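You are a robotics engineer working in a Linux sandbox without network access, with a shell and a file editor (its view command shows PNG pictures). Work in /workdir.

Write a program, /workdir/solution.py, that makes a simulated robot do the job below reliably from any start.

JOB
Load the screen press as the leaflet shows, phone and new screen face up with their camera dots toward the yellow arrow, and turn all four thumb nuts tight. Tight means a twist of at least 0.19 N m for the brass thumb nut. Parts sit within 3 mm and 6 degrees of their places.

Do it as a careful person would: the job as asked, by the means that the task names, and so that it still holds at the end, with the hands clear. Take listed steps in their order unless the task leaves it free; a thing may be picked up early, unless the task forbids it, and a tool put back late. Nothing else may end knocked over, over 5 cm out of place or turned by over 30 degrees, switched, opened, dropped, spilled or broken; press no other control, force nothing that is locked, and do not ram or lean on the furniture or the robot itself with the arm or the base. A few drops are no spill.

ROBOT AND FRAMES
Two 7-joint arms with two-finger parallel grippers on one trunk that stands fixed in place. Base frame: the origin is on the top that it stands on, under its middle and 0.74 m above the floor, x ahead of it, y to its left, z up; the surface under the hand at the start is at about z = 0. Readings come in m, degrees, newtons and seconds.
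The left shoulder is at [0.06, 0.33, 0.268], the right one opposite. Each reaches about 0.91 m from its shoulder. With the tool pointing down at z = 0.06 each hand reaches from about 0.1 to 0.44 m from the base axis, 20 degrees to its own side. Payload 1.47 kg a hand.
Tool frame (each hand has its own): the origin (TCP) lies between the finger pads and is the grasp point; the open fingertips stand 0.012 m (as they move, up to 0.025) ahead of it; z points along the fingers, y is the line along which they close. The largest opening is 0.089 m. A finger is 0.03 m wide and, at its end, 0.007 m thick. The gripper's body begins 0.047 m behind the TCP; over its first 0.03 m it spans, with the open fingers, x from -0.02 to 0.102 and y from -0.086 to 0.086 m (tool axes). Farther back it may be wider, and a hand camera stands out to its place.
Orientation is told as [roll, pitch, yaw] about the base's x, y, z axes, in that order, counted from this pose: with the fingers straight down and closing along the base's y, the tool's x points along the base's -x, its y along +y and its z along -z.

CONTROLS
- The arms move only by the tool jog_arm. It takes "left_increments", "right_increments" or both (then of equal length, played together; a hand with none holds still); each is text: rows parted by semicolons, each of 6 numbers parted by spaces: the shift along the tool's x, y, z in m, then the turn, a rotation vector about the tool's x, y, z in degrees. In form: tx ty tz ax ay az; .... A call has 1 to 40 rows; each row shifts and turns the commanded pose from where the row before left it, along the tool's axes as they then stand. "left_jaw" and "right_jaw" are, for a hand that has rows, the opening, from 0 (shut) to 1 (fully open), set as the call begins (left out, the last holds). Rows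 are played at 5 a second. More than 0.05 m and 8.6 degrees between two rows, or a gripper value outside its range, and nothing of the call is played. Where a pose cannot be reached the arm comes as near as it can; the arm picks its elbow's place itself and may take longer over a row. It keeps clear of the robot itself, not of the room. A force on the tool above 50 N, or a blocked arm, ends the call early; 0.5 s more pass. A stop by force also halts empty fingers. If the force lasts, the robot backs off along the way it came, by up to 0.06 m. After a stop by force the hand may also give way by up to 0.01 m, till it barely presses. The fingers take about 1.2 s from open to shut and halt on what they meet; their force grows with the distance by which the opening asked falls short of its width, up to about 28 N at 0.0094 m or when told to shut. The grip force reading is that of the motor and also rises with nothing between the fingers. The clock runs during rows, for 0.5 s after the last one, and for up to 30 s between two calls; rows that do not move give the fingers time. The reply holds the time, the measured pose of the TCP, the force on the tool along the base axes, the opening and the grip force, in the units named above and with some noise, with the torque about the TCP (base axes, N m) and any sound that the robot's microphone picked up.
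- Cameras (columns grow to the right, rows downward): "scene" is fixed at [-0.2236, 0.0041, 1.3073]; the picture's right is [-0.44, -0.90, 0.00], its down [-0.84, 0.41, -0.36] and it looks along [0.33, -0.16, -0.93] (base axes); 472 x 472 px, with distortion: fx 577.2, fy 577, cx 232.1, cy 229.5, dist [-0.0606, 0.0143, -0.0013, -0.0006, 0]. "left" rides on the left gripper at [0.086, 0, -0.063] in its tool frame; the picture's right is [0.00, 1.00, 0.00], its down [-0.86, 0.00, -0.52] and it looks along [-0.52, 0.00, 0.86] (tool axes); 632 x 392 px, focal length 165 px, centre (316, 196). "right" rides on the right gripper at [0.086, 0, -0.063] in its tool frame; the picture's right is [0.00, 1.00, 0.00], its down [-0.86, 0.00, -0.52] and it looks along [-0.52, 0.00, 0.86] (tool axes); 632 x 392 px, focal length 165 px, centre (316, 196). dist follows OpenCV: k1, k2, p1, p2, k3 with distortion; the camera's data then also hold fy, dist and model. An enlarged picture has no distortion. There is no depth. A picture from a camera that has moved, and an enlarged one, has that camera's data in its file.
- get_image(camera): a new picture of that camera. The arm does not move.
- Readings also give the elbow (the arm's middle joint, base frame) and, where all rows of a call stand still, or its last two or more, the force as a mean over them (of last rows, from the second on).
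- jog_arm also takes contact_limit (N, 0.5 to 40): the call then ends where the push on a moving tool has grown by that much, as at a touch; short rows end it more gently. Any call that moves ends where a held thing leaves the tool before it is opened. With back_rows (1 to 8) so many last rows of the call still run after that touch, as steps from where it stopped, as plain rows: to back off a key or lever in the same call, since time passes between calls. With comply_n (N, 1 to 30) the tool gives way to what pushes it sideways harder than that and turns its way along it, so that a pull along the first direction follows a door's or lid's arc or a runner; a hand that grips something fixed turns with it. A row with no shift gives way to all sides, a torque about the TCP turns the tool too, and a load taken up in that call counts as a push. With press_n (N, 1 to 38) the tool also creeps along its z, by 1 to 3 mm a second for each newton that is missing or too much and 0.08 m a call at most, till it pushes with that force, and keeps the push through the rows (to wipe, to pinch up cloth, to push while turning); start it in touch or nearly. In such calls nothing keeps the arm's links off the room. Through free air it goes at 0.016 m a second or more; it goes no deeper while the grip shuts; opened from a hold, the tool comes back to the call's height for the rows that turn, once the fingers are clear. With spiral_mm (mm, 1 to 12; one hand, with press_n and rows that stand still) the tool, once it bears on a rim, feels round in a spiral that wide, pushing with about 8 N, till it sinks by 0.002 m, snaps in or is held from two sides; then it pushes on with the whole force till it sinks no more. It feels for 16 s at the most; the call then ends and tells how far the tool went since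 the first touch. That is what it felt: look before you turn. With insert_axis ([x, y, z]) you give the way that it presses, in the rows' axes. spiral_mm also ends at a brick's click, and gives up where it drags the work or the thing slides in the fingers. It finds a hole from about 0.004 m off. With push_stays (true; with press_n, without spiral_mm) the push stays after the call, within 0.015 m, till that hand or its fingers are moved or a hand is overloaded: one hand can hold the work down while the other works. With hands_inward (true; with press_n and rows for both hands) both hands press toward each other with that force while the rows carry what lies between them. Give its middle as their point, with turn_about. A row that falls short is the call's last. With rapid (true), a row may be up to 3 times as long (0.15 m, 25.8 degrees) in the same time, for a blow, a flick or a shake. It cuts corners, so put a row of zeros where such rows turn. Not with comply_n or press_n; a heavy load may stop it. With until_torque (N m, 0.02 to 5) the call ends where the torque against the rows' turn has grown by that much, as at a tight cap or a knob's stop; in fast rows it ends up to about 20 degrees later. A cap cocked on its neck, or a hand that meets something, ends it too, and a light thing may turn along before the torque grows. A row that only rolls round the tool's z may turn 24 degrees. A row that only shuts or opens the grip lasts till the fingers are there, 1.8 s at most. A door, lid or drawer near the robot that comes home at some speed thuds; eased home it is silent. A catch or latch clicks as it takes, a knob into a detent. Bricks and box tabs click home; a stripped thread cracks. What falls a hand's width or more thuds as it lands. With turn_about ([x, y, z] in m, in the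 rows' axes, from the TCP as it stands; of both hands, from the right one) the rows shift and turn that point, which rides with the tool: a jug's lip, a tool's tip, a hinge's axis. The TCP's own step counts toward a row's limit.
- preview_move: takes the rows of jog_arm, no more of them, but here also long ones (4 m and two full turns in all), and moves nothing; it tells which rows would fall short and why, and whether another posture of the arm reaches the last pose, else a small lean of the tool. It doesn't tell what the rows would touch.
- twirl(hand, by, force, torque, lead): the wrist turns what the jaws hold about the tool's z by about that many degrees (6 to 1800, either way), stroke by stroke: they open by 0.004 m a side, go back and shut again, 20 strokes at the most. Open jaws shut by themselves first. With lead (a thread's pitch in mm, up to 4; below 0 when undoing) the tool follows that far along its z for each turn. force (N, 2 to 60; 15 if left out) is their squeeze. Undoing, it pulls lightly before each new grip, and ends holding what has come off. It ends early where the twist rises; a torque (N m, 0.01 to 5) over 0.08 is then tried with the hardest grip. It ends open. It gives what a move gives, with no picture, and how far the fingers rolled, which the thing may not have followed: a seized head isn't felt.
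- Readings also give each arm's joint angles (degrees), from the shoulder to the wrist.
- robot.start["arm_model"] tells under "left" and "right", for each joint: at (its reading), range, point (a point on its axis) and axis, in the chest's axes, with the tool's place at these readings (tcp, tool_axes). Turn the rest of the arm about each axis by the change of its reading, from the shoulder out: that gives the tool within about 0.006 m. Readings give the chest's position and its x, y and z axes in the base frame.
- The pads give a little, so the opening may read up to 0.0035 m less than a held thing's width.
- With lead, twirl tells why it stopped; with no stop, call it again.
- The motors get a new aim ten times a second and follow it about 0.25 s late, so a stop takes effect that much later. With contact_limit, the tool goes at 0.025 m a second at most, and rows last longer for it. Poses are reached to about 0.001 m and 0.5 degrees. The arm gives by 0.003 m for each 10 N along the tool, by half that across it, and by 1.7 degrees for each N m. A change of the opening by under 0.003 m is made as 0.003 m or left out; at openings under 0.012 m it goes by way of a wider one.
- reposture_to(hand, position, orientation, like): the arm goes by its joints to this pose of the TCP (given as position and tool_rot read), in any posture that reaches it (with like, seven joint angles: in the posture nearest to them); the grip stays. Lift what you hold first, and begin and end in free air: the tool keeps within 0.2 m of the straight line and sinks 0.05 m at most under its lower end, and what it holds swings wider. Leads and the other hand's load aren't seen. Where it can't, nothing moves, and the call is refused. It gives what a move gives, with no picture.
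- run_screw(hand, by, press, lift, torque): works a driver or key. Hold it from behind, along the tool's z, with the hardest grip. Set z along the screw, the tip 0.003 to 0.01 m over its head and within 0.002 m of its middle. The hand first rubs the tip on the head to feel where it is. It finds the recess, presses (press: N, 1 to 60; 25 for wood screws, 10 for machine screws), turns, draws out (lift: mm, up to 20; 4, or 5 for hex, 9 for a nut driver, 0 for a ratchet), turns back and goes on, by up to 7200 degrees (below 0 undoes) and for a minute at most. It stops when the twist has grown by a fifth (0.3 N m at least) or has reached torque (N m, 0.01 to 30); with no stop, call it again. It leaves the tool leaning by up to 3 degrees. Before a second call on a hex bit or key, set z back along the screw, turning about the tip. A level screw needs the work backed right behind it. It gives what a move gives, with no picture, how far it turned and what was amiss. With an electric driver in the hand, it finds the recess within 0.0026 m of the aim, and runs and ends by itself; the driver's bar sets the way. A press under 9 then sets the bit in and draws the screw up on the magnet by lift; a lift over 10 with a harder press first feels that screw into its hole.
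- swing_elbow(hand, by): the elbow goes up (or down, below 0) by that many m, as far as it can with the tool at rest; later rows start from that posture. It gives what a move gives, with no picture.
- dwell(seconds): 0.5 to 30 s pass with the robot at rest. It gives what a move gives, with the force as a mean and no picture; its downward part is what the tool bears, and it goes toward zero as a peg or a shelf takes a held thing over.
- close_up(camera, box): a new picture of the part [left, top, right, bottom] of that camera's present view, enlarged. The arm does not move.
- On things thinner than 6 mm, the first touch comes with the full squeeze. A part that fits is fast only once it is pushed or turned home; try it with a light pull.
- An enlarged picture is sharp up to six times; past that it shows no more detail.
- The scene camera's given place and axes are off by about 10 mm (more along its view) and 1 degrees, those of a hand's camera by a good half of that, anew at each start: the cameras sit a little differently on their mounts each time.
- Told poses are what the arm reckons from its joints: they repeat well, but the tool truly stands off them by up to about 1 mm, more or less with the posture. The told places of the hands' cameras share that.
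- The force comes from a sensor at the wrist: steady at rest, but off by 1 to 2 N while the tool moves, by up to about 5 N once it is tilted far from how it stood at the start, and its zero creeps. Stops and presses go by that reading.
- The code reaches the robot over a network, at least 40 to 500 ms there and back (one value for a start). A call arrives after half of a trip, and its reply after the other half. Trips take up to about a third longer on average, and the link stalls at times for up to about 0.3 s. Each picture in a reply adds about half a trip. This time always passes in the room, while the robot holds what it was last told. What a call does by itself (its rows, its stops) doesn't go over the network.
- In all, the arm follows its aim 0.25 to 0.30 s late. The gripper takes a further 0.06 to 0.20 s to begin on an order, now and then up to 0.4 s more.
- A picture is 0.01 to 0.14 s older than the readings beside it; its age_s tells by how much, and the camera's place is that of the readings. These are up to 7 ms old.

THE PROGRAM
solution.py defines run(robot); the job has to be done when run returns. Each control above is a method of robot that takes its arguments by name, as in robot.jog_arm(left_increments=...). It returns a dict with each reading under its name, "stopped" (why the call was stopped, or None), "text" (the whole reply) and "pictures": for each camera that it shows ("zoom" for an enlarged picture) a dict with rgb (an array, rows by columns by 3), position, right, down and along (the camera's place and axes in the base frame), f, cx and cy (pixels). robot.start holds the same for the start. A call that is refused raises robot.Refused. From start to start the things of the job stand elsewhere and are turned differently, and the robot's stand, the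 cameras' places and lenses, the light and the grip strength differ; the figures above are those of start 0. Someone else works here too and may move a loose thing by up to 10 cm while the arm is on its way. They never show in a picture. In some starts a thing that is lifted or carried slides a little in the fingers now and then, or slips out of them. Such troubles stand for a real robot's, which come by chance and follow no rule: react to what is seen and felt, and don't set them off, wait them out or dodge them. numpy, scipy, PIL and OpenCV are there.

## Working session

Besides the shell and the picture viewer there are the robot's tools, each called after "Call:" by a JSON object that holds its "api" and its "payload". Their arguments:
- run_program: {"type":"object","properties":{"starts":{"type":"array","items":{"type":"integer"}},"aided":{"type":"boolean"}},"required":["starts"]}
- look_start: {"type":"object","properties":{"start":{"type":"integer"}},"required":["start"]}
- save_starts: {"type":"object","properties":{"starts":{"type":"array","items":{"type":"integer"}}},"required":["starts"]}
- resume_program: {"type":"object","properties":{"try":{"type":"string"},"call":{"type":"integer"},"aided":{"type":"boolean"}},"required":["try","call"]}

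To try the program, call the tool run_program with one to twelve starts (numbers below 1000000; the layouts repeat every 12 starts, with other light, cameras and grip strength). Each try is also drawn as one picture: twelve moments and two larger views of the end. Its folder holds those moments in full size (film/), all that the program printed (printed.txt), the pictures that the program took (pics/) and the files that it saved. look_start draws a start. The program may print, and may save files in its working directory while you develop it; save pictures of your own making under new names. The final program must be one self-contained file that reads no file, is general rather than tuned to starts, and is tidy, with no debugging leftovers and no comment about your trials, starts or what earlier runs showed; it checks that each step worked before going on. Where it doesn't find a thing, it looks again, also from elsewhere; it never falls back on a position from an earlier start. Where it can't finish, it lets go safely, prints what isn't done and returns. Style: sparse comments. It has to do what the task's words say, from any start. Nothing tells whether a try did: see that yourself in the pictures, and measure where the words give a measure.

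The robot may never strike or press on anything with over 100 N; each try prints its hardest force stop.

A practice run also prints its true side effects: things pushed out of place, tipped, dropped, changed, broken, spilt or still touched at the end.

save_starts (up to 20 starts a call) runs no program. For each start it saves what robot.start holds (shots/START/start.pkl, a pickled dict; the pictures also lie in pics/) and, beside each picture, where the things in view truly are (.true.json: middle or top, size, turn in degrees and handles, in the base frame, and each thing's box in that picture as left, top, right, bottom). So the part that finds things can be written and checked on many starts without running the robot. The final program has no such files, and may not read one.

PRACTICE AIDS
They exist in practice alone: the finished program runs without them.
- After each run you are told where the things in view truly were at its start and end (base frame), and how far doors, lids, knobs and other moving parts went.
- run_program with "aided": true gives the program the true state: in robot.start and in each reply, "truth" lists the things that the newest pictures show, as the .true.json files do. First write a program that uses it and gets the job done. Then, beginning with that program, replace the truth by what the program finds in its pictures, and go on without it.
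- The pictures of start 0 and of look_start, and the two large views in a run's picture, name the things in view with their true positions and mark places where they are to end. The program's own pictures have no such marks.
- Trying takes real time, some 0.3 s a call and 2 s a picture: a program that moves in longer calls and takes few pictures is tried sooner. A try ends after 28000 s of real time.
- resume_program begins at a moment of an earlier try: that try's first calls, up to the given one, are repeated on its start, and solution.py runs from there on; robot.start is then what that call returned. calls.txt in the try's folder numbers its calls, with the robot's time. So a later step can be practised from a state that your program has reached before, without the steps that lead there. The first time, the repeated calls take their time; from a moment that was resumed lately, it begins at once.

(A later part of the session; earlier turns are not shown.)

```bash
cd /workdir && cat src/b_camera.py src/c_parts.py src/dev.py
```

```text
# ---------------------------------------------------------------- cameras

def picture_axes(picture):
    return Rotation.from_matrix(np.array([picture['right'], picture['down'], picture['along']], float).T).as_matrix()


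class Eye:
    """A hand's camera, with the correction (shift and turn) of its told place and of its colours."""

    def __init__(self, arm):
        picture = arm.robot.start['pictures'][arm.name]
        self.arm = arm
        self.size = np.array(picture['rgb'].shape[1::-1])
        self.f, self.centre = picture['f'], np.array([picture['cx'], picture['cy']])
        self.place = (picture['position'] - arm.p) @ arm.R
        self.axes = arm.R.T @ picture_axes(picture)
        self.offset = np.zeros(6)
        self.gains = np.ones(3, np.float32)

    def look(self, at=None, zoom=1.6):
        """An enlarged picture round a point, or of what lies under the camera."""
        arm, half = self.arm, self.size / zoom / 2
        middle = self.centre * [1, 0]
        if at is not None:
            d = ((at - arm.p) @ arm.R - self.place) @ self.axes - self.offset[:3]
            middle = self.centre + self.f * d[:2] / max(d[2], .01)
        middle = np.clip(middle, half, self.size - half)
        reply = arm.robot.close_up(camera=arm.name, box=np.r_[middle - half, middle + half].round(2).tolist())
        self.truth = reply.get('truth')  #DEV
        return View(reply['pictures']['zoom'], self)


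def balance(eye, views):
    """Set the camera's colours so that the bench is grey."""
    rgb = np.concatenate([view.rgb[::4, ::4].reshape(-1, 3) for view in views]) + 1.
    rgb = rgb[(rgb.min(1) > 35) & (rgb.max(1) < 230)]
    eye.gains = np.median(rgb.mean(1, keepdims=True) / rgb, 0).astype(np.float32)
    for view in views:
        view.__dict__.pop('tones', None)


class View:
    """A picture and the camera that took it."""

    def __init__(self, picture, eye):
        self.eye = eye
        self.rgb = picture['rgb']
        self.f, self.centre = picture['f'], np.array([picture['cx'], picture['cy']]) - .5
        self.told = np.array(picture['position'], float), picture_axes(picture)
        self.tool = eye.arm.p, eye.arm.R, eye.arm.opening
        self.correct()
        keep(self)  #DEV

    def correct(self):
        (p, R), offset = self.told, self.eye.offset
        self.p, self.R = p + R @ offset[:3], R @ Rotation.from_rotvec(offset[3:]).as_matrix()
        return self

    def tones(self):
        """Lightness, red against green and yellow against blue, as logarithms, which shadows change little."""
        logs = np.log(cv2.GaussianBlur(self.rgb * self.eye.gains, (0, 0), .7) + 8)
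        return logs @ np.array([[1 / 3, 1, .5], [1 / 3, -1, .5], [1 / 3, 0, -1]], np.float32)

    def pixel(self, P):
        d = (P - self.p) @ self.R
        return self.centre + self.f * d[..., :2] / np.maximum(d[..., 2:], 1e-3)

    def point(self, uv, z):
        """Where the ray through a pixel meets the height z."""
        ray = np.concatenate([uv - self.centre, np.full_like(uv[..., :1], self.f)], -1) @ self.R.T
        return self.p + ray * (z - self.p[2]) / np.minimum(ray[..., 2:], -1e-3)

    def grain(self, P):
        """The size of a pixel at a point."""
        return (P - self.p) @ self.R[:, 2] / self.f

    def sees(self, P):
        """Whether points are in the picture and not behind the gripper."""
        uv = self.pixel(P)
        seen = ((uv > 2) & (uv < np.array(self.rgb.shape[1::-1]) - 3)).all(-1)
        p, R, opening = self.tool
        camera, d = (self.p - p) @ R, (P - self.p) @ R
        for x in (.016, 0, -.016):
            share = (x - camera[0]) / np.minimum(d[..., 0], -1e-6)
            y, z = np.abs(camera[1] + share * d[..., 1]) - opening / 2, camera[2] + share * d[..., 2] - tip_depth(opening)
            seen &= ~((share < 1) & (z < .001) & ((y > .0005) & (y < .009 - .5 * z) | (z < -.055)))
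        return seen

    def sample(self, uv):
        grid = uv.reshape(len(uv), -1, 2).astype(np.float32)
        return cv2.remap(self.tones, grid, None, cv2.INTER_LINEAR, borderMode=cv2.BORDER_REPLICATE).reshape(*uv.shape[:-1], 3)


# ---------------------------------------------------------------- shapes and their outlines

def circle(radius, z=0., count=24):
    return np.array([radius * level(360 * k / count) + z * UP for k in range(count)])


def solid(*profile):
    return np.concatenate([circle(radius, z) for radius, z in profile])


def slab(length, width, corner, *heights):
    rim = [corner * level(a) + np.sign(level(quarter + 45)) * [length / 2 - corner, width / 2 - corner, 0]
           for quarter in range(0, 360, 90) for a in range(quarter, quarter + 91, 30)]
    return np.concatenate([rim + z * UP for z in heights])


class Kind:
    """A sort of part. Its hull is round its middle, with z up; `hue` is its angle in the plane of the tones."""

    def __init__(self, name, count, hull, hue=None, rest=0., label=None):
        self.name, self.count, self.hull, self.hue, self.rest, self.label = name, count, hull, hue, rest, label
        self.length, self.width, self.height = np.ptp(hull, axis=0)
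        self.round = self.length < 1.1 * self.width
        self.tint = None if hue is None else np.r_[0, level(hue)[:2]]


def sheet(name, height, hue=None, label=None):
    return Kind(name, 1, slab(.124, .058, .008, -height / 2, height / 2), hue, RISER, label)


RED, ORANGE, YELLOW = 35, 60, 84
LIGHT = np.array([1., 0, 0])
TRAY, RISER = .005, .013
CAMERA_DOT = circle(.0046) + [.0517, 0, 0]
PEG = Kind('red peg', 4, solid((.003, -.0155), (.004, -.0145), (.004, .0105), (.0022, .0155)), RED)
SLEEVE = Kind('white sleeve', 4, solid((.007, -.0125), (.007, .0125)))
NUT = Kind('thumb nut', 4, solid((.0132, -.0065), (.0132, .0065)), 77)
TOKEN = Kind('job token', 1, solid((.013, -.0025), (.013, .0025)), ORANGE, RISER)
BAR = Kind('cross bar', 2, slab(.118, .018, .003, -.004, .004), -178, RISER)
MAT = sheet('bed mat', .003, -127)
PHONE = sheet('phone', .008, label=(-.049, 0, ORANGE))
SCREEN = sheet('new screen', .002, label=(.054, -.019, RED))
PAD = sheet('cushion pad', .004, YELLOW)
PLATE = sheet('pressure plate', .008)
RING = Kind('ring', 4, circle(.0062), RED)
KINDS = MAT, PHONE, SCREEN, PAD, PLATE, BAR, PEG, SLEEVE, NUT, TOKEN


class Part:
    def __init__(self, kind, p, R=np.eye(3)):
        self.kind, self.p, self.R = kind, np.array(p, float), R
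        self.match = 0.

    def at(self, P):
        return self.p + np.asarray(P) @ self.R.T

    def within(self, frame):
        """This part, given in the frame of another part or of a tool, in the base frame."""
        return Part(self.kind, frame.p + frame.R @ self.p, frame.R @ self.R)

    def seen_from(self, frame):
        return Part(self.kind, (self.p - frame.p) @ frame.R, frame.R.T @ self.R)

    @property
    def upright(self):
        return self.R[2, 2] > .9

    @property
    def foot(self):
        return self.at(self.kind.hull)[:, 2].min()

    def edges(self):
        """Convex sets of points whose outline shows, each with the tones that fall across it (None for any)."""
        kind = self.kind
        if kind is SLEEVE and abs(self.R[2, 2]) > .5:
            return [(kind.hull, None), (circle(.007, .0125), None), (circle(.0035, .0125), None)]
        rim = kind.hull[kind.hull[:, 2] > 0] if kind in (PHONE, PLATE) else kind.hull
        return [(rim, kind.tint)] + [(CAMERA_DOT + kind.height / 2 * UP, LIGHT)] * bool(kind.label)

    def distance(self, P):
        kind = self.kind
        d = (P - self.p) @ self.R - (kind.hull[:, 2].max() - kind.height / 2) * UP
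        if kind.round:
            return post_distance(np.abs(d), np.zeros(2), kind.width / 2, kind.height / 2)
        return box_distance(d, 0, np.array([kind.length, kind.width, kind.height]) / 2)

    def covers(self, other):
        """Whether the two would take the same place on the bench."""
        return any((a.distance(b.at(np.r_[b.kind.hull * .7, np.zeros((1, 3))]) * [1, 1, 0] + a.p * UP) < 0).any()
                   for a, b in ((self, other), (other, self)))


def outline(view, P, count):
    """Points spread along the outline of a convex body, and its outward directions in the picture."""
    order = cv2.convexHull(view.pixel(P).astype(np.float32), returnPoints=False)[:, 0]
    P = P[np.r_[order, order[0]]]
    sides = np.diff(view.pixel(P), axis=0) + 1e-9
    run = np.r_[0, np.cumsum(np.linalg.norm(sides, axis=1))]
    at = (np.arange(count) + .5) / count * run[-1]
    points = np.stack([np.interp(at, run, column) for column in P.T], 1)
    outward = unit(sides[np.searchsorted(run, at) - 1][:, ::-1] * [1, -1])
    seen = view.sees(points)
    return points[seen], outward[seen]


def seek_edges(view, points, swell, outward, tint, reach):
    """How far along each direction the clearest edge lies, in pixels, and the height of its step."""
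    grain = np.median(view.grain(points))
    blur, reach = max(1., .0002 / grain), max(2., reach / grain)
    t = np.arange(-int(2 * reach + 6 * blur), int(2 * reach + 6 * blur) + 1) / 2
    tones = view.sample(view.pixel(points)[:, None] + (t[:, None] + swell) * outward[:, None])
    steps = -gaussian_filter1d(tones, 2 * blur, axis=1, order=1) * 7 * blur
    steps = np.linalg.norm(steps, axis=2) if tint is None else steps @ tint
    peaks = np.zeros_like(steps)
    peaks[:, 1:-1] = (steps[:, 1:-1] > steps[:, :-2]) & (steps[:, 1:-1] >= steps[:, 2:])
    merit = peaks * np.clip(steps, 0, .8) * np.clip(1.3 - (t / reach) ** 2, 0, None)
    k, row = merit[:, 1:-1].argmax(1) + 1, np.arange(len(points))
    a, b, c = steps[row, k - 1], steps[row, k], steps[row, k + 1]
    return t[k] + np.clip((a - c) / np.minimum(a - 2 * b + c, -1e-9), -1, 1) / 4, b * (merit[row, k] > 0)


STANDING = (.01, .01, .003, 0, 0, .2)


def fit(part, views, reach=.004, freedom=STANDING, axes=np.eye(3)):
    """The part moved onto its edges. `freedom` tells how far it may shift along and turn about `axes`."""
    loops = list(itertools.product(views, part.edges()))
    scales = np.r_[freedom, np.full(len(loops), .25)]
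    x, fitted = np.zeros(len(scales)), Part(part.kind, part.p, part.R)
    for share in (1, .7, .4, .25, .25):
        rows = []
        for k, (view, (points, tint)) in enumerate(loops):
            points, outward = outline(view, fitted.at(points), 48)
            if len(points) < 6:
                continue
            swell = x[6 + k] * scales[6 + k]
            miss, step = seek_edges(view, points, swell, outward, tint, reach * share)
            ways = [np.broadcast_to(a, points.shape) for a in axes.T] + [np.cross(a, points - fitted.p) for a in axes.T]
            slopes = ((view.pixel(points + 1e-5 * np.array(ways)) - view.pixel(points)) * outward).sum(2).T * 1e5
            slack = np.maximum(.8, .0003 / view.grain(points))
            rows.append(np.c_[miss / slack, step, np.c_[slopes, np.eye(len(loops))[[k] * len(points)]] / slack[:, None]])
        if not rows:
            return fitted
        rows = np.concatenate(rows)
        miss, step, J, change = rows[:, 0], rows[:, 1], rows[:, 2:] * scales, np.zeros(len(x))
        for width in (8, 4, 2, 1.5, 1.5):
            weight = np.clip(step / .3, 0, 1) / (1 + ((miss - J @ change) / width) ** 2) ** 2
            change = np.linalg.solve(J.T * weight @ J + np.eye(len(x)), J.T * weight @ miss - x)
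        x += change
        fitted.p = part.p + axes @ (x * scales)[:3]
        fitted.R = Rotation.from_rotvec(axes @ (x * scales)[3:6]).as_matrix() @ part.R
    support = np.clip(step / .2 - .25, 0, 1) * np.exp(-((miss - J @ change) / 1.5) ** 2)
    fitted.match = support.sum() / max(len(support), .75 * 48 * len(loops))
    return fitted


def has_hue(tones, hue, least=.55):
    along, across = np.moveaxis(tones[..., 1:] @ turn(UP, hue)[:2, :2], -1, 0)
    return (along > least) & (np.abs(across) < .16 * along + .02)


def blobs(view, hue, z, least=.55):
    """Middle, length, width and heading of the patches of a hue, taken to lie at the height z."""
    mask = has_hue(view.tones, hue, least).astype(np.uint8)
    for contour in cv2.findContours(mask, cv2.RETR_EXTERNAL, cv2.CHAIN_APPROX_NONE)[0]:
        if len(contour) > 7:
            P = view.point(contour[:, 0].astype(float), z)
            middle, sides, angle = cv2.minAreaRect(P[:, :2].astype(np.float32) * 1000)
            yield np.r_[np.array(middle) / 1000, z], max(sides) / 1000, min(sides) / 1000, angle + 90 * (sides[1] > sides[0])


# ---------------------------------------------------------------- the press

BED = .016
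HOLES = np.array([[-.0665, -.018, 0], [-.026, -.0335, 0], [.026, .0335, 0], [.0665, .018, 0]])
STUDS = np.array([[-.045, -.049, 0], [.045, -.049, 0], [-.045, .049, 0], [.045, .049, 0]])
STUD_TOP = .0625
PIN = np.array([-.08, .042, 0])
ARROW = np.array([.079, -.01, 0])
PRESS = Kind('press', 1, slab(.19, .13, .008, -BED, 0))
STUD = Kind('stud', 4, solid((.003, BED - STUD_TOP), (.003, STUD_TOP - BED)))


def find_press(view):
    """The press, told by its four red rings and its yellow arrow, with the rings found; or None."""
    rings = np.array([p for p, length, _, _ in blobs(view, RED, BED, .22) if .008 < length < .022])
    best = None
    for a, b in itertools.permutations(rings, 2):
        scale = np.linalg.norm(a - b) / np.linalg.norm(HOLES[0] - HOLES[3])
        if abs(scale - 1) < .25:
            press = Part(PRESS, (a + b) / 2, turn(UP, heading(a - b) - heading(HOLES[0])))
            misses = np.linalg.norm(press.at(scale * HOLES)[:, None] - rings, axis=2)
            arrow = has_hue(view.sample(view.pixel(press.at(scale * ARROW + circle(.003, count=8)))), YELLOW - 3, .3)
            press.match = np.exp(-(misses.min(1) / .005) ** 2).mean()
            if arrow.mean() > .5 and press.match > (.7 if best is None else best[0].match):
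                best = press, rings[misses.argmin(1)]
    return best


def find_ring(view, p):
    return fit(Part(RING, p), [view], .0012, (.003, .003, 0, 0, 0, 0))


def calibrate(eye, views):
    """Correct the camera from views of the press; returns the press as this arm's joints tell its place."""
    found = [(view, *press) for view, press in zip(views, map(find_press, views)) if press]
    if len(found) < 3:
        raise Trouble('the %s camera does not make out the press' % eye.arm.name)
    sightings = [(view, hole, view.pixel(ring)) for view, _, rings in found for hole, ring in zip(HOLES, rings)]
    guess = found[0][1]

    def placed(x):
        eye.offset = x[:6]
        for view in views:
            view.correct()
        return Part(PRESS, guess.p + [x[6], x[7], 0], Rotation.from_rotvec(x[8:]).as_matrix() @ guess.R)

    def misses(x):
        press = placed(x)
        return np.concatenate([(view.pixel(press.at(hole)) - uv) / .4 for view, hole, uv in sightings]
                              + [x[:3] / .015, x[3:6] / .02, x[8:10] / .003])

    x = least_squares(misses, np.r_[eye.offset, np.zeros(5)], x_scale=.001, loss='soft_l1').x
    rings = [(view, hole, find_ring(view, placed(x).at(hole))) for view in views for hole in HOLES]
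    sightings = [(view, hole, view.pixel(ring.p)) for view, hole, ring in rings if ring.match > .6]
    if len(sightings) < 12:
        raise Trouble('the views of the press disagree')
    x = least_squares(misses, x, x_scale=.001, loss='soft_l1').x
    press = placed(x)
    log('calibrated', eye.arm.name, len(sightings), (x[:3] * 1e3).round(1), np.degrees(x[3:6]).round(2), press.p, round(heading(press.R[:, 0]), 2), np.degrees(x[8:10]).round(2), 'rms', (misses(x)[:-8].std() * .4).round(2))  #DEV
    calibrate.res = [(hole, view.point(uv, press.at(hole)[2]) - press.at(hole)) for view, hole, uv in sightings]  #DEV
    return Part(PRESS, press.p, turn(UP, heading(press.R[:, 0])))


import pickle, time, types, sys
REFUSAL = 90
np.set_printoptions(precision=4, suppress=True, linewidth=200)
def log(*a): print(*a, flush=True)
KEPT = []
TAG = ['']
def keep(view):
    KEPT.append(dict(n=len(KEPT), tag=TAG[0], arm=view.eye.arm.name, rgb=cv2.imencode('.png', view.rgb)[1].tobytes(), f=view.f, centre=view.centre, told=view.told, tool=view.tool, offset=view.eye.offset.copy(), truth=getattr(view.eye, 'truth', None), q=view.eye.arm.q))
def dump():
    pickle.dump(KEPT, open('views.pkl', 'wb'))
```

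```bash
cd /workdir && cat src/d_find.py
```

```text
# ---------------------------------------------------------------- finding things

class Plan:
    """A picture laid flat at the height z, in which the outlines of flat shapes are sought."""

    def __init__(self, view, z, cell, reach=.33):
        x, y = (np.arange(c - reach, c + reach, cell) for c in view.p[:2])
        self.P = np.dstack([*np.meshgrid(x, y, indexing='ij'), np.full((len(x), len(y)), z)])
        self.cell, self.seen = cell, view.sees(self.P)
        tones = cv2.GaussianBlur(view.sample(view.pixel(self.P)), (0, 0), .6)
        self.slopes = [g * self.seen[..., None] * 3 for g in np.gradient(tones, axis=(0, 1))]

    def edge(self, outward, signed):
        """How clear an edge across this direction is; a signed one has to be lighter inside."""
        (x, y), (a, b) = self.slopes, outward[:2].astype(np.float32)
        if signed:
            return np.clip((-(x[..., 0] * a + y[..., 0] * b) - .5 * np.abs(x[..., 0] * b - y[..., 0] * a)) / .4, -1, 1)
        along, across = (np.sqrt(np.einsum('ijk,ijk->ij', g, g)) for g in (x * a + y * b, x * b - y * a))
        return np.clip((along - across) / .2, 0, 1)

    def score(self, sides, signed):
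        """For each place, the mean clearness along sides given as (points, outward direction)."""
        total = np.zeros(self.seen.shape, np.float32)
        for points, outward in sides:
            edge = self.edge(outward, signed)
            for i, j in np.rint(points[:, :2] / self.cell).astype(int):
                total += np.roll(edge, (-i, -j), (0, 1))
        return total / sum(len(points) for points, _ in sides)

    def peaks(self, score, least, apart):
        tops = (score >= cv2.dilate(score, np.ones((int(apart / self.cell) * 2 + 1,) * 2))) & (score > least) & self.seen
        return sorted(zip(*np.nonzero(tops)), key=lambda k: -score[k])

    def rectangles(self, length, width, signed, step, least):
        """Middle and heading of each likely rectangle."""
        scores = []
        for angle in range(0, 180, step):
            along, across = level(angle), level(angle + 90)
            spread = np.linspace(-.38, .38, 9)[:, None]
            sides = [(s * width / 2 * across + spread * length * along, s * across) for s in (-1, 1)]
            sides += [(s * length / 2 * along + spread[::2] * width * across, s * along) for s in (-1, 1)]
            scores.append(self.score(sides if signed else [(np.r_[a[0], b[0]], a[1]) for a, b in (sides[:2], sides[2:])], signed))
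        return [(self.P[k], step * np.argmax([score[k] for score in scores]))
                for k in self.peaks(np.max(scores, 0), least, width / 8)[:24]]

    def washers(self, outer, inner):
        ways = circle(1, count=12)
        sides = [(np.array([outer * way, -inner * way]), way) for way in ways]
        return [self.P[k] for k in self.peaks(self.score(sides, True), .4, outer)[:12]]


def lying(kind, p, angle):
    return Part(kind, np.r_[p[:2], kind.width / 2], turn(UP, angle) @ turn([0, 1, 0], 90))


def standing(kind, p, angle=0):
    return Part(kind, np.r_[p[:2], kind.rest + kind.height / 2], turn(UP, angle))


def face(view, part):
    """Tones from all over a part."""
    kind = part.kind
    P = part.at(np.concatenate([kind.hull[::3] * share for share in (.3, .55, .8)]))
    return view.sample(view.pixel(P[view.sees(P)])) if view.sees(P).any() else np.zeros((1, 3))


def shows_label(view, part):
    x, y, hue = part.kind.label
    P = part.at(np.r_[circle(.002), circle(.004)] + [x, y, part.kind.height / 2])
    return has_hue(view.sample(view.pixel(P)), hue, .25).mean() > .35


def looks_right(view, part):
    """Whether the colours inside a part's outline are those of its kind."""
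    kind, tones = part.kind, face(view, part)
    if kind.hue is not None:
        return has_hue(tones, kind.hue, .55 if kind is NUT else .45).mean() > .5
    if (np.linalg.norm(tones[:, 1:], axis=1) < .27).mean() < .7:
        return False
    if kind is PLATE:
        return not any(shows_label(view, Part(other, part.p, part.R @ turn(UP, a))) for other in (PHONE, SCREEN) for a in (0, 180))
    return kind is SLEEVE or shows_label(view, part)


def guesses(view, kinds, fallen):
    """Rough poses of parts; with `fallen`, also of round ones on their sides."""
    for kind in kinds:
        if kind.hue is not None:
            for p, length, width, angle in blobs(view, kind.hue, kind.rest + kind.height / 2):
                if .5 * kind.length < length < 1.4 * kind.length + 1.5 * kind.height and width > .35 * kind.width:
                    yield standing(kind, p, angle)
                    if fallen and kind in (PEG, NUT):
                        p = view.point(view.pixel(p), kind.width / 2)
                        yield from (lying(kind, p, angle + a) for a in ((0, 180) if kind is PEG else (90,)))
    if SLEEVE in kinds:
        yield from (standing(SLEEVE, p) for p in Plan(view, SLEEVE.height, .0012).washers(.007, .0035))
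        if fallen:
            yield from (lying(SLEEVE, *at) for at in Plan(view, .007, .0015).rectangles(.026, .014, True, 15, .5))
    sheets = [kind for kind in kinds if kind in (PHONE, SCREEN, PLATE)]
    if sheets:
        for p, angle in Plan(view, .018, .002).rectangles(.124, .058, False, 3, .5):
            yield from (standing(kind, p, angle + a) for kind in sheets for a in ((0, 180) if kind.label else (0,)))


def refine(part, views, reach=.003, fallen=False):
    """The part fitted to several views at once, on whichever support suits them best."""
    kind = part.kind
    feet = (0, TRAY) if not kind.rest else (0, TRAY, RISER) if fallen else (RISER,)
    starts = [Part(kind, views[0].point(views[0].pixel(part.p), part.p[2] + foot - part.foot), part.R) for foot in feet]
    return max((fit(start, views, reach, (.004, .004, .0005, 0, 0, .1)) for start in starts), key=lambda p: p.match)


def in_sight(view, part, room, known):
    ray = view.point(view.pixel(part.p) + np.zeros((16, 1)), np.linspace(part.p[2], CLUTTER, 16)[:, None])
    return (view.sees(part.at(part.kind.hull[::5])).mean() > .7 and room.shows(view.p, part.p)
            and all(room.column_distance(part.p * [1, 1, 0], name) > .004 for name in SHOULDER)
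            and all(other.distance(ray).min() > 0 for other in known))


def recognise(views, room, kinds, known, fallen=False):
    """The parts of these kinds that the views show, beside the known ones."""
    rough = []
    for view in views:
        for guess in guesses(view, kinds, fallen):
            if in_sight(view, guess, room, known) and (guess.kind.hue is not None or looks_right(view, guess)):
                part = fit(guess, [view], .004, (.006, .006, .002, 0, 0, .2))
                if part.match > .5 and looks_right(view, part):
                    rough.append((part, view))
    fine = []
    for part, view in sorted(rough, key=lambda pair: -pair[0].match):
        if not any(other.kind is part.kind and np.linalg.norm(other.p - part.p) < .003
                   and other.upright == part.upright for other in fine):
            others = [v for v in views if v is not view and in_sight(v, part, room, known)]
            others.sort(key=lambda v: np.linalg.norm(v.p - part.p))
            fits = [refine(part, [view, other], .004, fallen) for other in others[:2]] or [refine(part, [view], .003, fallen)]
            fine.append(max(fits, key=lambda p: p.match))
    chosen = []
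    for part in sorted(fine, key=lambda p: p.kind.round + .3 * (p.kind is PLATE) - p.match):
        spare = part.kind.round or sum(other.kind is part.kind for other in chosen) < part.kind.count
        if spare and part.match > .5 and not any(part.covers(other) for other in chosen + known):
            chosen.append(part)
    return chosen


def find_leaflet(views):
    """The middle of the leaflet's foot, and the heading that faces it; or None."""
    half, found = Room.LEAFLET_WIDTH / 2, []
    rise = Room.LEAFLET_HEIGHT / 2 / math.sin(math.radians(Room.LEAFLET_SLOPE))
    card = Kind('leaflet', 1, slab(2 * rise, 2 * half, .001, 0))
    card.tint = LIGHT
    for view in views:
        plan = Plan(view, 0, .003, .55)
        for angle in range(-16, 17, 2):
            ahead, side = level(angle), level(angle + 90)
            score = plan.score([(np.linspace(-half, half, 60)[:, None] * side, -ahead)], True)
            R = turn(UP, angle) @ turn([0, 1, 0], -Room.LEAFLET_SLOPE)
            found += [(score[k], Part(card, plan.P[k] + rise * R[:, 0], R)) for k in plan.peaks(score, .55, .03)[:1]]
    found = [fit(part, views, .015, (.02, .02, 0, 0, 0, .05)) for _, part in sorted(found, key=lambda f: -f[0])[:4]]
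    best = max(found, key=lambda part: part.match, default=None)
    log('leaflet', best and (best.at([-rise, 0, 0]), heading(best.R[:, 0]), best.match))  #DEV
    find_leaflet.best = best  #DEV
    if best and best.match > .25:
        return best.at([-rise, 0, 0]), heading(best.R[:, 0]), half
```

```bash
cd /workdir && cat src/e_job.py
```

```text
# ---------------------------------------------------------------- grips

Pose = collections.namedtuple('Pose', 'p R')
Approach = collections.namedtuple('Approach', 'arm p R opening postures')
BITE = {PEG: .015, SLEEVE: .013, NUT: .003}
SMALL_LEANS, LARGE_LEANS = (5, -5, 9, -9), (-18, 18, -30, -42, -55)


def grip_pose(part, side, lean):
    """The tool's pose for gripping a part across its width."""
    kind, R = part.kind, tool_axes(side, lean)
    corner = .012 * np.clip(lean / 35, -1, 1) * (abs(lean) > 10)
    bite = BITE.get(kind, min(.001, kind.height - .0037)) if part.upright else 0
    lowest = TRAY * (part.foot > TRAY / 2) + .001 + (.015 - abs(corner)) * abs(level(lean)[1])
    return Pose(np.r_[part.p[:2], max(part.foot + bite, lowest)] - R @ [corner, 0, tip_depth(kind.width)], R)


def hover_over(p, R):
    """Where the tool waits for a pose: a little above it, and from there back along the fingers."""
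    near = p + .025 * UP
    return near + R[:, 2] * (max(HOVER, p[2] + .055) - near[2]) / R[2, 2]


def finger_room(pose, opening, parts):
    P = pose.p + np.r_[finger_points(opening), body_points(opening)] @ pose.R.T
    return min([part.distance(P).min() for part in parts if np.linalg.norm(part.p - pose.p) < .25], default=1.)


def zoom_for(kind, near):
    return (3.6 if near else 2.4) if kind.round else (1.2 if near else 1.7)


class Hand(Arm):
    """An arm with its camera, its own measure of the press, and the part that it holds, in the tool's frame."""

    def __init__(self, robot, name, room):
        super().__init__(robot, name, room)
        self.eye = Eye(self)
        self.usual = PLAIN_WRISTS if name == 'left' else FOLDED_WRISTS[:4]
        self.press = self.held = self.first_sight = None

    def hold(self, part):
        self.held = part
        self.load = np.empty((0, 3)) if part is None else part.at(part.kind.hull[::3])

    def approach(self, pose, opening, wrists):
        """The postures from which the tool can go down to a pose; or None."""
        p, R = pose
        found = []
        for swivel in wrists:
            for q in self.postures(hover_over(p, R), R, [swivel], opening):
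                below = [k for at in (p + .025 * UP, p) for k in self.postures(at, R, [swivel], opening)]
                if sum(np.abs(k - q).max() < 45 for k in below) == 2:
                    found.append(q)
            if found:
                return Approach(self, p, R, opening, found)

    def can_go(self, *places):
        """Whether the robot itself finds a way by these places in reach."""
        rows = '; '.join('%.5f %.5f %.5f 0 0 0' % tuple((b - a) @ self.R) for a, b in zip((self.p,) + places, places))
        text = self.robot.preview_move(**{self.name + '_increments': rows})['text']
        if 'fall short' in text: log('preview', text[:300])  #DEV
        return 'fall short' not in text

    def second_sight(self, at, zoom):
        """A view with the hand rolled aside, if there is room for that."""
        for roll in (80, -80, 50, -50):
            q = self.q + np.r_[np.zeros(6), roll]
            if abs(q[6]) < 165 and self.way_is_free(self.q, q) and self.swing(q):
                return [self.eye.look(at, zoom)]
        return []

    def sight_held(self, reach=.003):
        """The held part as the camera shows it now, in the tool's frame."""
        part = self.held.within(self)
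        view = self.eye.look(part.p, zoom_for(part.kind, True))
        freedom = (.003, .0005, .0005, 0, .02, 0) if part.kind.round else (.003, .0005, .002, .005, .05, .01)
        seen = fit(part, [view], reach, freedom, self.R)
        held = seen.seen_from(self)
        held.match = seen.match
        log('   held', ((held.p - self.held.p) * 1e3).round(2), Rotation.from_matrix(held.R @ self.held.R.T).as_rotvec(degrees=True).round(1), round(held.match, 2), self.opening)  #DEV
        return held


# ---------------------------------------------------------------- the job

def places():
    """Where the parts belong, in the frame of the press and in the order of the leaflet."""
    yield from (Part(PEG, hole + (PEG.height / 2 - .01) * UP) for hole in HOLES)
    top = 0
    for kind in MAT, PHONE, SCREEN, PAD, PLATE:
        yield Part(kind, (top + kind.height / 2) * UP)
        top += kind.height
    yield from (Part(SLEEVE, stud + SLEEVE.height / 2 * UP) for stud in STUDS)
    yield from (Part(BAR, [x, 0, top + BAR.height / 2], turn(UP, 90)) for x in STUDS[:2, 0])
    yield from (Part(NUT, stud + (top + BAR.height + NUT.height / 2) * UP) for stud in STUDS)
    yield Part(TOKEN, PIN + TOKEN.height / 2 * UP)


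OUTLOOKS = {'left': [(.28, -.08), (.28, .14), (.13, .12)],
            'right': [(.36, -.54), (.19, -.52), (.28, -.27), (.13, -.16)]}
TWIST = .27


class Job:
    def __init__(self, robot):
        self.robot, self.room = robot, Room()
        self.left, self.right = self.arms = [Hand(robot, name, self.room) for name in SHOULDER]
        self.left.other, self.right.other = self.right, self.left
        self.todo, self.fitted = list(places()), []
        self.loose, self.failed, self.overview = [], [], []

    def use(self, arm):
        arm.other.park()
        return arm

    def fixtures(self, arm):
        return [arm.press] + [part.within(arm.press) for part in [Part(STUD, stud) for stud in STUDS] + self.fitted]

    # -------- looking round

    def survey(self):
        first = [View(self.robot.start['pictures'][arm.name], arm.eye) for arm in self.arms]
        for arm in self.arms:
            self.use(arm)
            TAG[0] = 'survey'  #DEV
            views = [view for x, y in OUTLOOKS[arm.name] for view in self.look_from(arm, [x, y, .2], 0)]
            balance(arm.eye, views)
            self.overview += views
            self.measure_press(arm)
        for view in first + self.overview:
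            view.correct()
        self.room.leaflet = find_leaflet(first)
        self.note(self.overview, KINDS)

    def look_from(self, arm, p, side, at=None, zoom=1.6, wrists=None):
        for some in [wrists] if wrists else [arm.usual, WRISTS]:
            postures = arm.postures(p, tool_axes(side), some)
            if postures:
                try:
                    arm.travel(postures)
                    return [arm.eye.look(at, zoom)]
                except Unreachable:
                    pass
        return []

    def measure_press(self, arm):
        found = [pair[0] for pair in map(find_press, self.overview) if pair]
        press = arm.other.press or max(found, key=lambda part: part.match, default=None)
        if press is None:
            raise Trouble('the press is not to be seen')
        views = []
        TAG[0] = 'press'  #DEV
        for k in range(8):
            p = press.p + .04 * level(135 * k + 45) + (.105 + .04 * (k % 2)) * UP
            views += self.look_from(arm, p, 45 * k, press.p, 1.8, arm.usual[:1])
        arm.press = calibrate(arm.eye, views)

    def note(self, views, kinds, fallen=False):
        """Bring the list of loose parts up to date from these views; returns the parts seen."""
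        found = recognise(views, self.room, kinds, self.fixtures(views[0].eye.arm), fallen)
        found = [new for new in found if not any(new.covers(old) for old in self.loose
                                                 if old.kind is not new.kind and not old.kind.round)]
        self.loose = found + [old for old in self.loose if not any(old.covers(new) for new in found)]
        return found

    def search(self, kind, near):
        """Look over the bench for a missing part, beginning where it was last seen."""
        spots = [np.array([x, y, .2]) for x in (.12, .24, .36) for y in np.arange(-.62, .25, .12)]
        TAG[0] = 'search'  #DEV
        for p in sorted(spots, key=lambda p: np.linalg.norm((p - near)[:2])):
            arm = self.use(self.left if p[1] > -.13 else self.right)
            views = []
            for side in 0, 110, 250:
                views += self.look_from(arm, p - .06 * level(side), side, p * [1, 1, 0])
            if views and any(part.kind is kind for part in self.note(views, {place.kind for place in self.todo}, True)):
                return
        raise Hopeless('no %s is to be found' % kind.name)

    # -------- planning

    def placings(self, arm, held, target, others, wrists):
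        """The ways to bring a held part to a pose, those with most room for the fingers first."""
        kind, options = held.kind, []
        for angle in range(0, 360, 10 if kind.round else 360 if kind.label else 180):
            R = turn(UP, angle) @ target.R @ held.R.T
            pose = Pose(target.p - R @ held.p, R)
            gap = min(finger_room(pose, kind.width + slack, others) for slack in (0, .005))
            if gap > .0008:
                options.append((-min(gap, .008), len(options), pose))
        for _, _, pose in sorted(options):
            way = arm.approach(pose, kind.width + .005, wrists)
            if way and not self.has_failed(arm, pose):
                yield way

    def seatings(self, arm, held, place):
        target = place.within(arm.press)
        if place.kind is NUT:
            target.p[2] = STUD_TOP + NUT.height / 2 - .002
        others = [part for part in self.fixtures(arm)[1:] if place.kind.round or part.kind.round]
        return self.placings(arm, held, target, others, arm.usual)

    def has_failed(self, arm, pose):
        return any(way.arm is arm and np.linalg.norm(way.p - pose.p) < .012
                   and Rotation.from_matrix(way.R.T @ pose.R).magnitude() < .15 for way in self.failed)

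    def grips(self, arm, part, leans):
        """The ways to grip a part, the better ones first."""
        kind, options = part.kind, []
        others = [other for other in self.loose if other is not part] + self.fixtures(arm)
        axis = heading(part.R[:, 0 if part.upright else 2])
        for side, lean in itertools.product(range(0, 360, 15) if kind.round and part.upright else (axis, axis + 180), leans):
            pose = grip_pose(part, side, lean)
            gap, slack = max((min(finger_room(pose, kind.width + slack, others), slack / 2), slack) for slack in (.013, .008))
            if gap > .0025 and not self.has_failed(arm, pose):
                cost = abs(lean) / 10 - gap * 1000 + abs(wrap(side - heading(arm.R[:, 0]))) / 180
                options.append((cost, len(options), pose, kind.width + slack))
        for wrists in arm.usual, WRISTS:
            for _, _, pose, opening in sorted(options):
                way = arm.approach(pose, opening, wrists)
                if way:
                    yield way

    def plan_grip(self, part, place):
        """A way to grip a part, and whether the part can go straight to its place so."""
        arms = sorted(self.arms, key=lambda arm: np.linalg.norm(part.p - SHOULDER[arm.name]) + .05 * (arm is self.right))
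        if part.upright:
            for leans, arm in itertools.product([(0,)] + [SMALL_LEANS] * (part.kind is not NUT), arms):
                for way in itertools.islice(self.grips(self.use(arm), part, leans), 4):
                    if any(self.seatings(arm, part.seen_from(way), place)):
                        return way, True
        for arm in arms:
            for way in self.grips(self.use(arm), part, (0,) + SMALL_LEANS[2:] + LARGE_LEANS):
                return way, False
        raise Unreachable('no way to grip the %s' % part.kind.name)

    # -------- picking up

    def go_over(self, way):
        arm = way.arm
        try:
            if arm.held is None and arm.opening > way.opening:
                arm.grip(way.opening)
            arm.travel(way.postures)
            if arm.held is None and abs(arm.jaw - way.opening) > .002:
                arm.grip(way.opening)
            if not arm.can_go(way.p + .025 * UP, way.p):
                raise Unreachable('the %s arm would fall short' % arm.name)
        except Unreachable:
            self.failed.append(way)
            raise

    def examine(self, part, way):
        """Look at a part from two sides; returns it as now seen, and the views."""
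        arm, kind = way.arm, part.kind
        self.go_over(way)
        TAG[0] = 'hover ' + kind.name  #DEV
        views = [arm.eye.look(part.p, zoom_for(kind, False))] + arm.second_sight(part.p, zoom_for(kind, False))
        self.loose.remove(part)
        kinds = {place.kind for place in self.todo if place.kind.round or place.kind is kind}
        found = [new for new in self.note(views, kinds, not part.upright) if new.kind is kind and new.covers(part)]
        if not found:
            found = [refine(part, views, .005, True)]
            if found[0].match < .55 or not looks_right(views[0], found[0]):
                raise Trouble('the %s is not where it was' % kind.name)
            self.loose += found
        return found[0], views

    def pick(self, part, place):
        """Take a part up; tells whether it can go straight to its place."""
        kind, seen_by = part.kind, None
        for _ in range(4):
            way, direct = self.plan_grip(part, place)
            if way.arm is seen_by and min(np.abs(q - way.arm.q)[:6].max() for q in way.postures) < 20:
                break
            old = part  #DEV
            (part, views), seen_by = self.examine(part, way), way.arm
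            log('  seen', way.arm.name, part.p.round(4), ((part.p - old.p) * 1e3).round(1), round(part.match, 2), len(views))  #DEV
        arm, side, lean = way.arm, heading(way.R[:, 0]), -math.degrees(math.asin(way.R[2, 0]))
        self.go_over(way)
        arm.go(way.p + (part.at(kind.hull)[:, 2].max() + .035 - way.p[2]) * UP, way.R)
        TAG[0] = 'near ' + kind.name  #DEV
        view = arm.eye.look(part.p, zoom_for(kind, True))
        check, seen = fit(part, [view]), fit(part, views + [view], .002, (.003, .003, .0005, 0, 0, .1))
        log('  near', round(side), round(lean), direct, ((check.p - part.p) * 1e3).round(1), round(check.match, 2), ((seen.p - part.p) * 1e3).round(1), round(seen.match, 2), arm.q.round())  #DEV
        if check.match < .45 or np.linalg.norm((check.p - part.p)[:2]) > .003:
            raise Trouble('the %s has moved' % kind.name)
        if not (kind.round and part.upright):
            side += wrap(heading(seen.R[:, 0]) - heading(part.R[:, 0]))
        p, R = grip_pose(seen, side, lean)
        arm.settle(np.r_[p[:2], arm.p[2]], R, .0004)
        if arm.move(p, R, contact_limit=4):
            self.failed.append(way)
            raise Trouble('the fingers meet something beside the %s' % kind.name)
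        arm.settle(p, R)
        held = seen.seen_from(arm)
        arm.grip(kind.width - (.005 if kind.height < .005 else .0065))
        if not -.0036 < arm.opening - kind.width < .0015:
            arm.grip(way.opening)
            self.failed.append(way)
            raise Trouble('the fingers do not close on the %s' % kind.name)
        if not (kind.round and part.upright):
            axis = held.R[:, 0 if part.upright else 2]
            held.R = Rotation.align_vectors(axis * [1, 0, 1], axis)[0].as_matrix() @ held.R
        held.p[1] = 0
        arm.hold(held)
        self.loose.remove(part)
        TAG[0] = 'gripped ' + kind.name  #DEV
        arm.first_sight = arm.sight_held()
        self.rise(arm)
        TAG[0] = 'lifted ' + kind.name  #DEV
        arm.sight_held()  #DEV
        return arm, direct

    def rise(self, arm):
        """Leave the parts below by the way of the approach, first drawing a load away from what overhangs it."""
        if arm.p[2] > HOVER - .005:
            return
        p, R = arm.p + .007 * UP, arm.R
        if arm.held and not arm.held.kind.round:
            def room(shift):
                path = np.linspace(p + shift, hover_over(p + shift, R), 12)
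                return min(arm.hand_clearance(path[:, None] + arm.load @ R.T).min(), .008)

            shift = max((d * level(heading(R[:, 0])) for d in (0, .01, -.01, .02, -.02, .03, -.03)), key=room)
            if shift.any():
                arm.move(p, R)
                arm.move(p + shift, R, contact_limit=5)
        p = arm.p
        arm.follow([p + .008 * UP, p + .025 * UP, *np.linspace(p + .025 * UP, hover_over(p, R), 4)[1:]], [R] * 5)

    # -------- setting down

    def free_spots(self, arm):
        """Patches of bare bench, those near the press first."""
        spots = np.array([[x, y, 0] for x in np.arange(.2, .42, .02) for y in np.arange(-.62, .2, .02)])
        gaps = [part.distance(spots) for part in self.loose + [arm.press]] + [self.room.leaflet_distance(spots) - .01]
        gaps += [np.linalg.norm(spots - base * [1, 1, 0], axis=1) - .16 for base in SHOULDER.values()]
        for spot in sorted(spots[np.min(gaps, 0) > .04], key=lambda spot: np.linalg.norm(spot - arm.press.p)):
            patch = spot + np.r_[circle(.012), circle(.03)]
            tones = [view.sample(view.pixel(patch)) for view in self.overview if view.sees(patch).all()]
            if any(np.linalg.norm(some[:, 1:], axis=1).max() < .18 for some in tones):
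                yield spot

    def set_aside(self, arm):
        """Stand the held part on the bare bench, to be gripped anew."""
        kind = arm.held.kind
        for spot in itertools.islice(self.free_spots(arm), 0, 60, 3):
            target = Part(kind, spot + kind.height / 2 * UP)
            for way in self.placings(arm, arm.held, target, self.loose + self.fixtures(arm), WRISTS):
                self.go_over(way)
                arm.go(way.p + .01 * UP, way.R)
                arm.move(way.p - .004 * UP, way.R, contact_limit=2)
                log('  aside', spot, ((arm.p - way.p) * 1e3).round(1))  #DEV
                target.match = 1.
                self.loose.append(target)
                return self.release(arm, kind.width + .008)
        raise Trouble('there is no room to set the %s down' % kind.name)

    def release(self, arm, opening):
        arm.grip(opening)
        arm.hold(None)
        self.rise(arm)

    def seat(self, arm, place):
        kind = place.kind
        way = next(self.seatings(arm, arm.held, place), None)
        if way is None:
            raise Trouble('no way to seat the %s' % kind.name)
        self.go_over(way)
        TAG[0] = 'carried ' + kind.name  #DEV
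        arm.sight_held()
        p, R = way.p, way.R
        guide = {PEG: BED, TOKEN: BED + .012, SLEEVE: STUD_TOP, BAR: STUD_TOP, NUT: STUD_TOP}.get(kind, BED + .021)
        entry = max(guide + .002 - arm.held.within(way).foot, .004)
        arm.go(p + (entry + .004) * UP, R)
        arm.settle(p + entry * UP, R)
        short = self.lower(arm, p, R, kind)
        log('  seated', round(heading(R[:, 0])), 'short %.1f' % (short * 1e3), arm.q.round())  #DEV
        if kind is NUT:
            self.tighten(arm, place)
        self.release(arm, way.opening)
        TAG[0] = 'check ' + kind.name  #DEV
        target = place.within(arm.press)
        seen = fit(target, [arm.eye.look(target.p, zoom_for(kind, False))], .003, (.003, .003, .0005, 0, 0, .05))
        log('  check', ((seen.p - target.p) * 1e3).round(1), round(seen.match, 2), 't', arm.reply['t'])  #DEV

    def lower(self, arm, p, R, kind):
        """Lower a held part, feeling for its way in; returns by how much it stays short."""
        arm.jog([np.zeros(6)] * 3)
        idle, aim = arm.force, p.copy()
        for k in range(8):
            arm.move(aim - .0015 * UP, R, contact_limit=3 if k == 0 else 5, rest=0)
            arm.jog([np.zeros(6)] * 3)
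            push, short = arm.force - idle, arm.p[2] - p[2]
            log('   lower', ((arm.p - p) * 1e3).round(2), push.round(1))  #DEV
            if short < (.0035 if kind in (MAT, SCREEN, PAD) else .002):
                break
            sideways = np.linalg.norm(push[:2])
            if sideways > .6:
                aim[:2] = arm.p[:2] + push[:2] / sideways * (.0003 + .00015 * sideways)
                arm.move(np.r_[aim[:2], arm.p[2] + .001], R)
            else:
                aim = p + (.0008 + .0001 * k) * level(137 * k)
                arm.move(np.r_[arm.p[:2], arm.p[2] + .003], R)
                arm.settle(np.r_[aim[:2], arm.p[2]], R)
        return short

    def tighten(self, arm, place):
        for _ in range(10):
            reply = arm.read(self.robot.twirl(hand=arm.name, by=1080, force=15, torque=TWIST, lead=1.))
            log('   twirl', arm.p, arm.q.round(), reply['stopped'], [l for l in reply['text'].split('\n') if not l.startswith(('left_', 'right_', 'chest', 't:'))], arm.torque)  #DEV
            if 'torque asked' in reply['text']:
                break
        arm.jaw = arm.opening

    def fit_next(self):
        place = self.todo[0]
        kind, last = place.kind, self.left.press.p
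        for _ in range(8):
            try:
                parts = [part for part in self.loose if part.kind is kind]
                if not parts:
                    self.search(kind, last)
                    continue
                part = min(parts, key=lambda part: part.p[1] + (part.match < .62) if kind.round else -part.match)
                last = part.p
                log(kind.name, part.p.round(3), round(part.match, 2))  #DEV
                arm, direct = self.pick(part, place)
                if not direct:
                    self.set_aside(arm)
                    continue
                self.seat(arm, place)
                self.fitted.append(self.todo.pop(0))
                return
            except Trouble as trouble:
                log('TROUBLE', trouble)  #DEV
                for arm in self.arms:
                    self.rise(arm)
                    if arm.held:
                        raise Hopeless('holding')
        raise Hopeless('the %s does not go in' % kind.name)


def run(robot):
    job = Job(robot)
    try:
        job.survey()
        while job.todo:
            job.fit_next()
        for arm in job.arms:
            arm.park()
    except (Trouble, Hopeless) as trouble:
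        print('Not done:', trouble)
    finally:  #DEV
        dump()  #DEV
```

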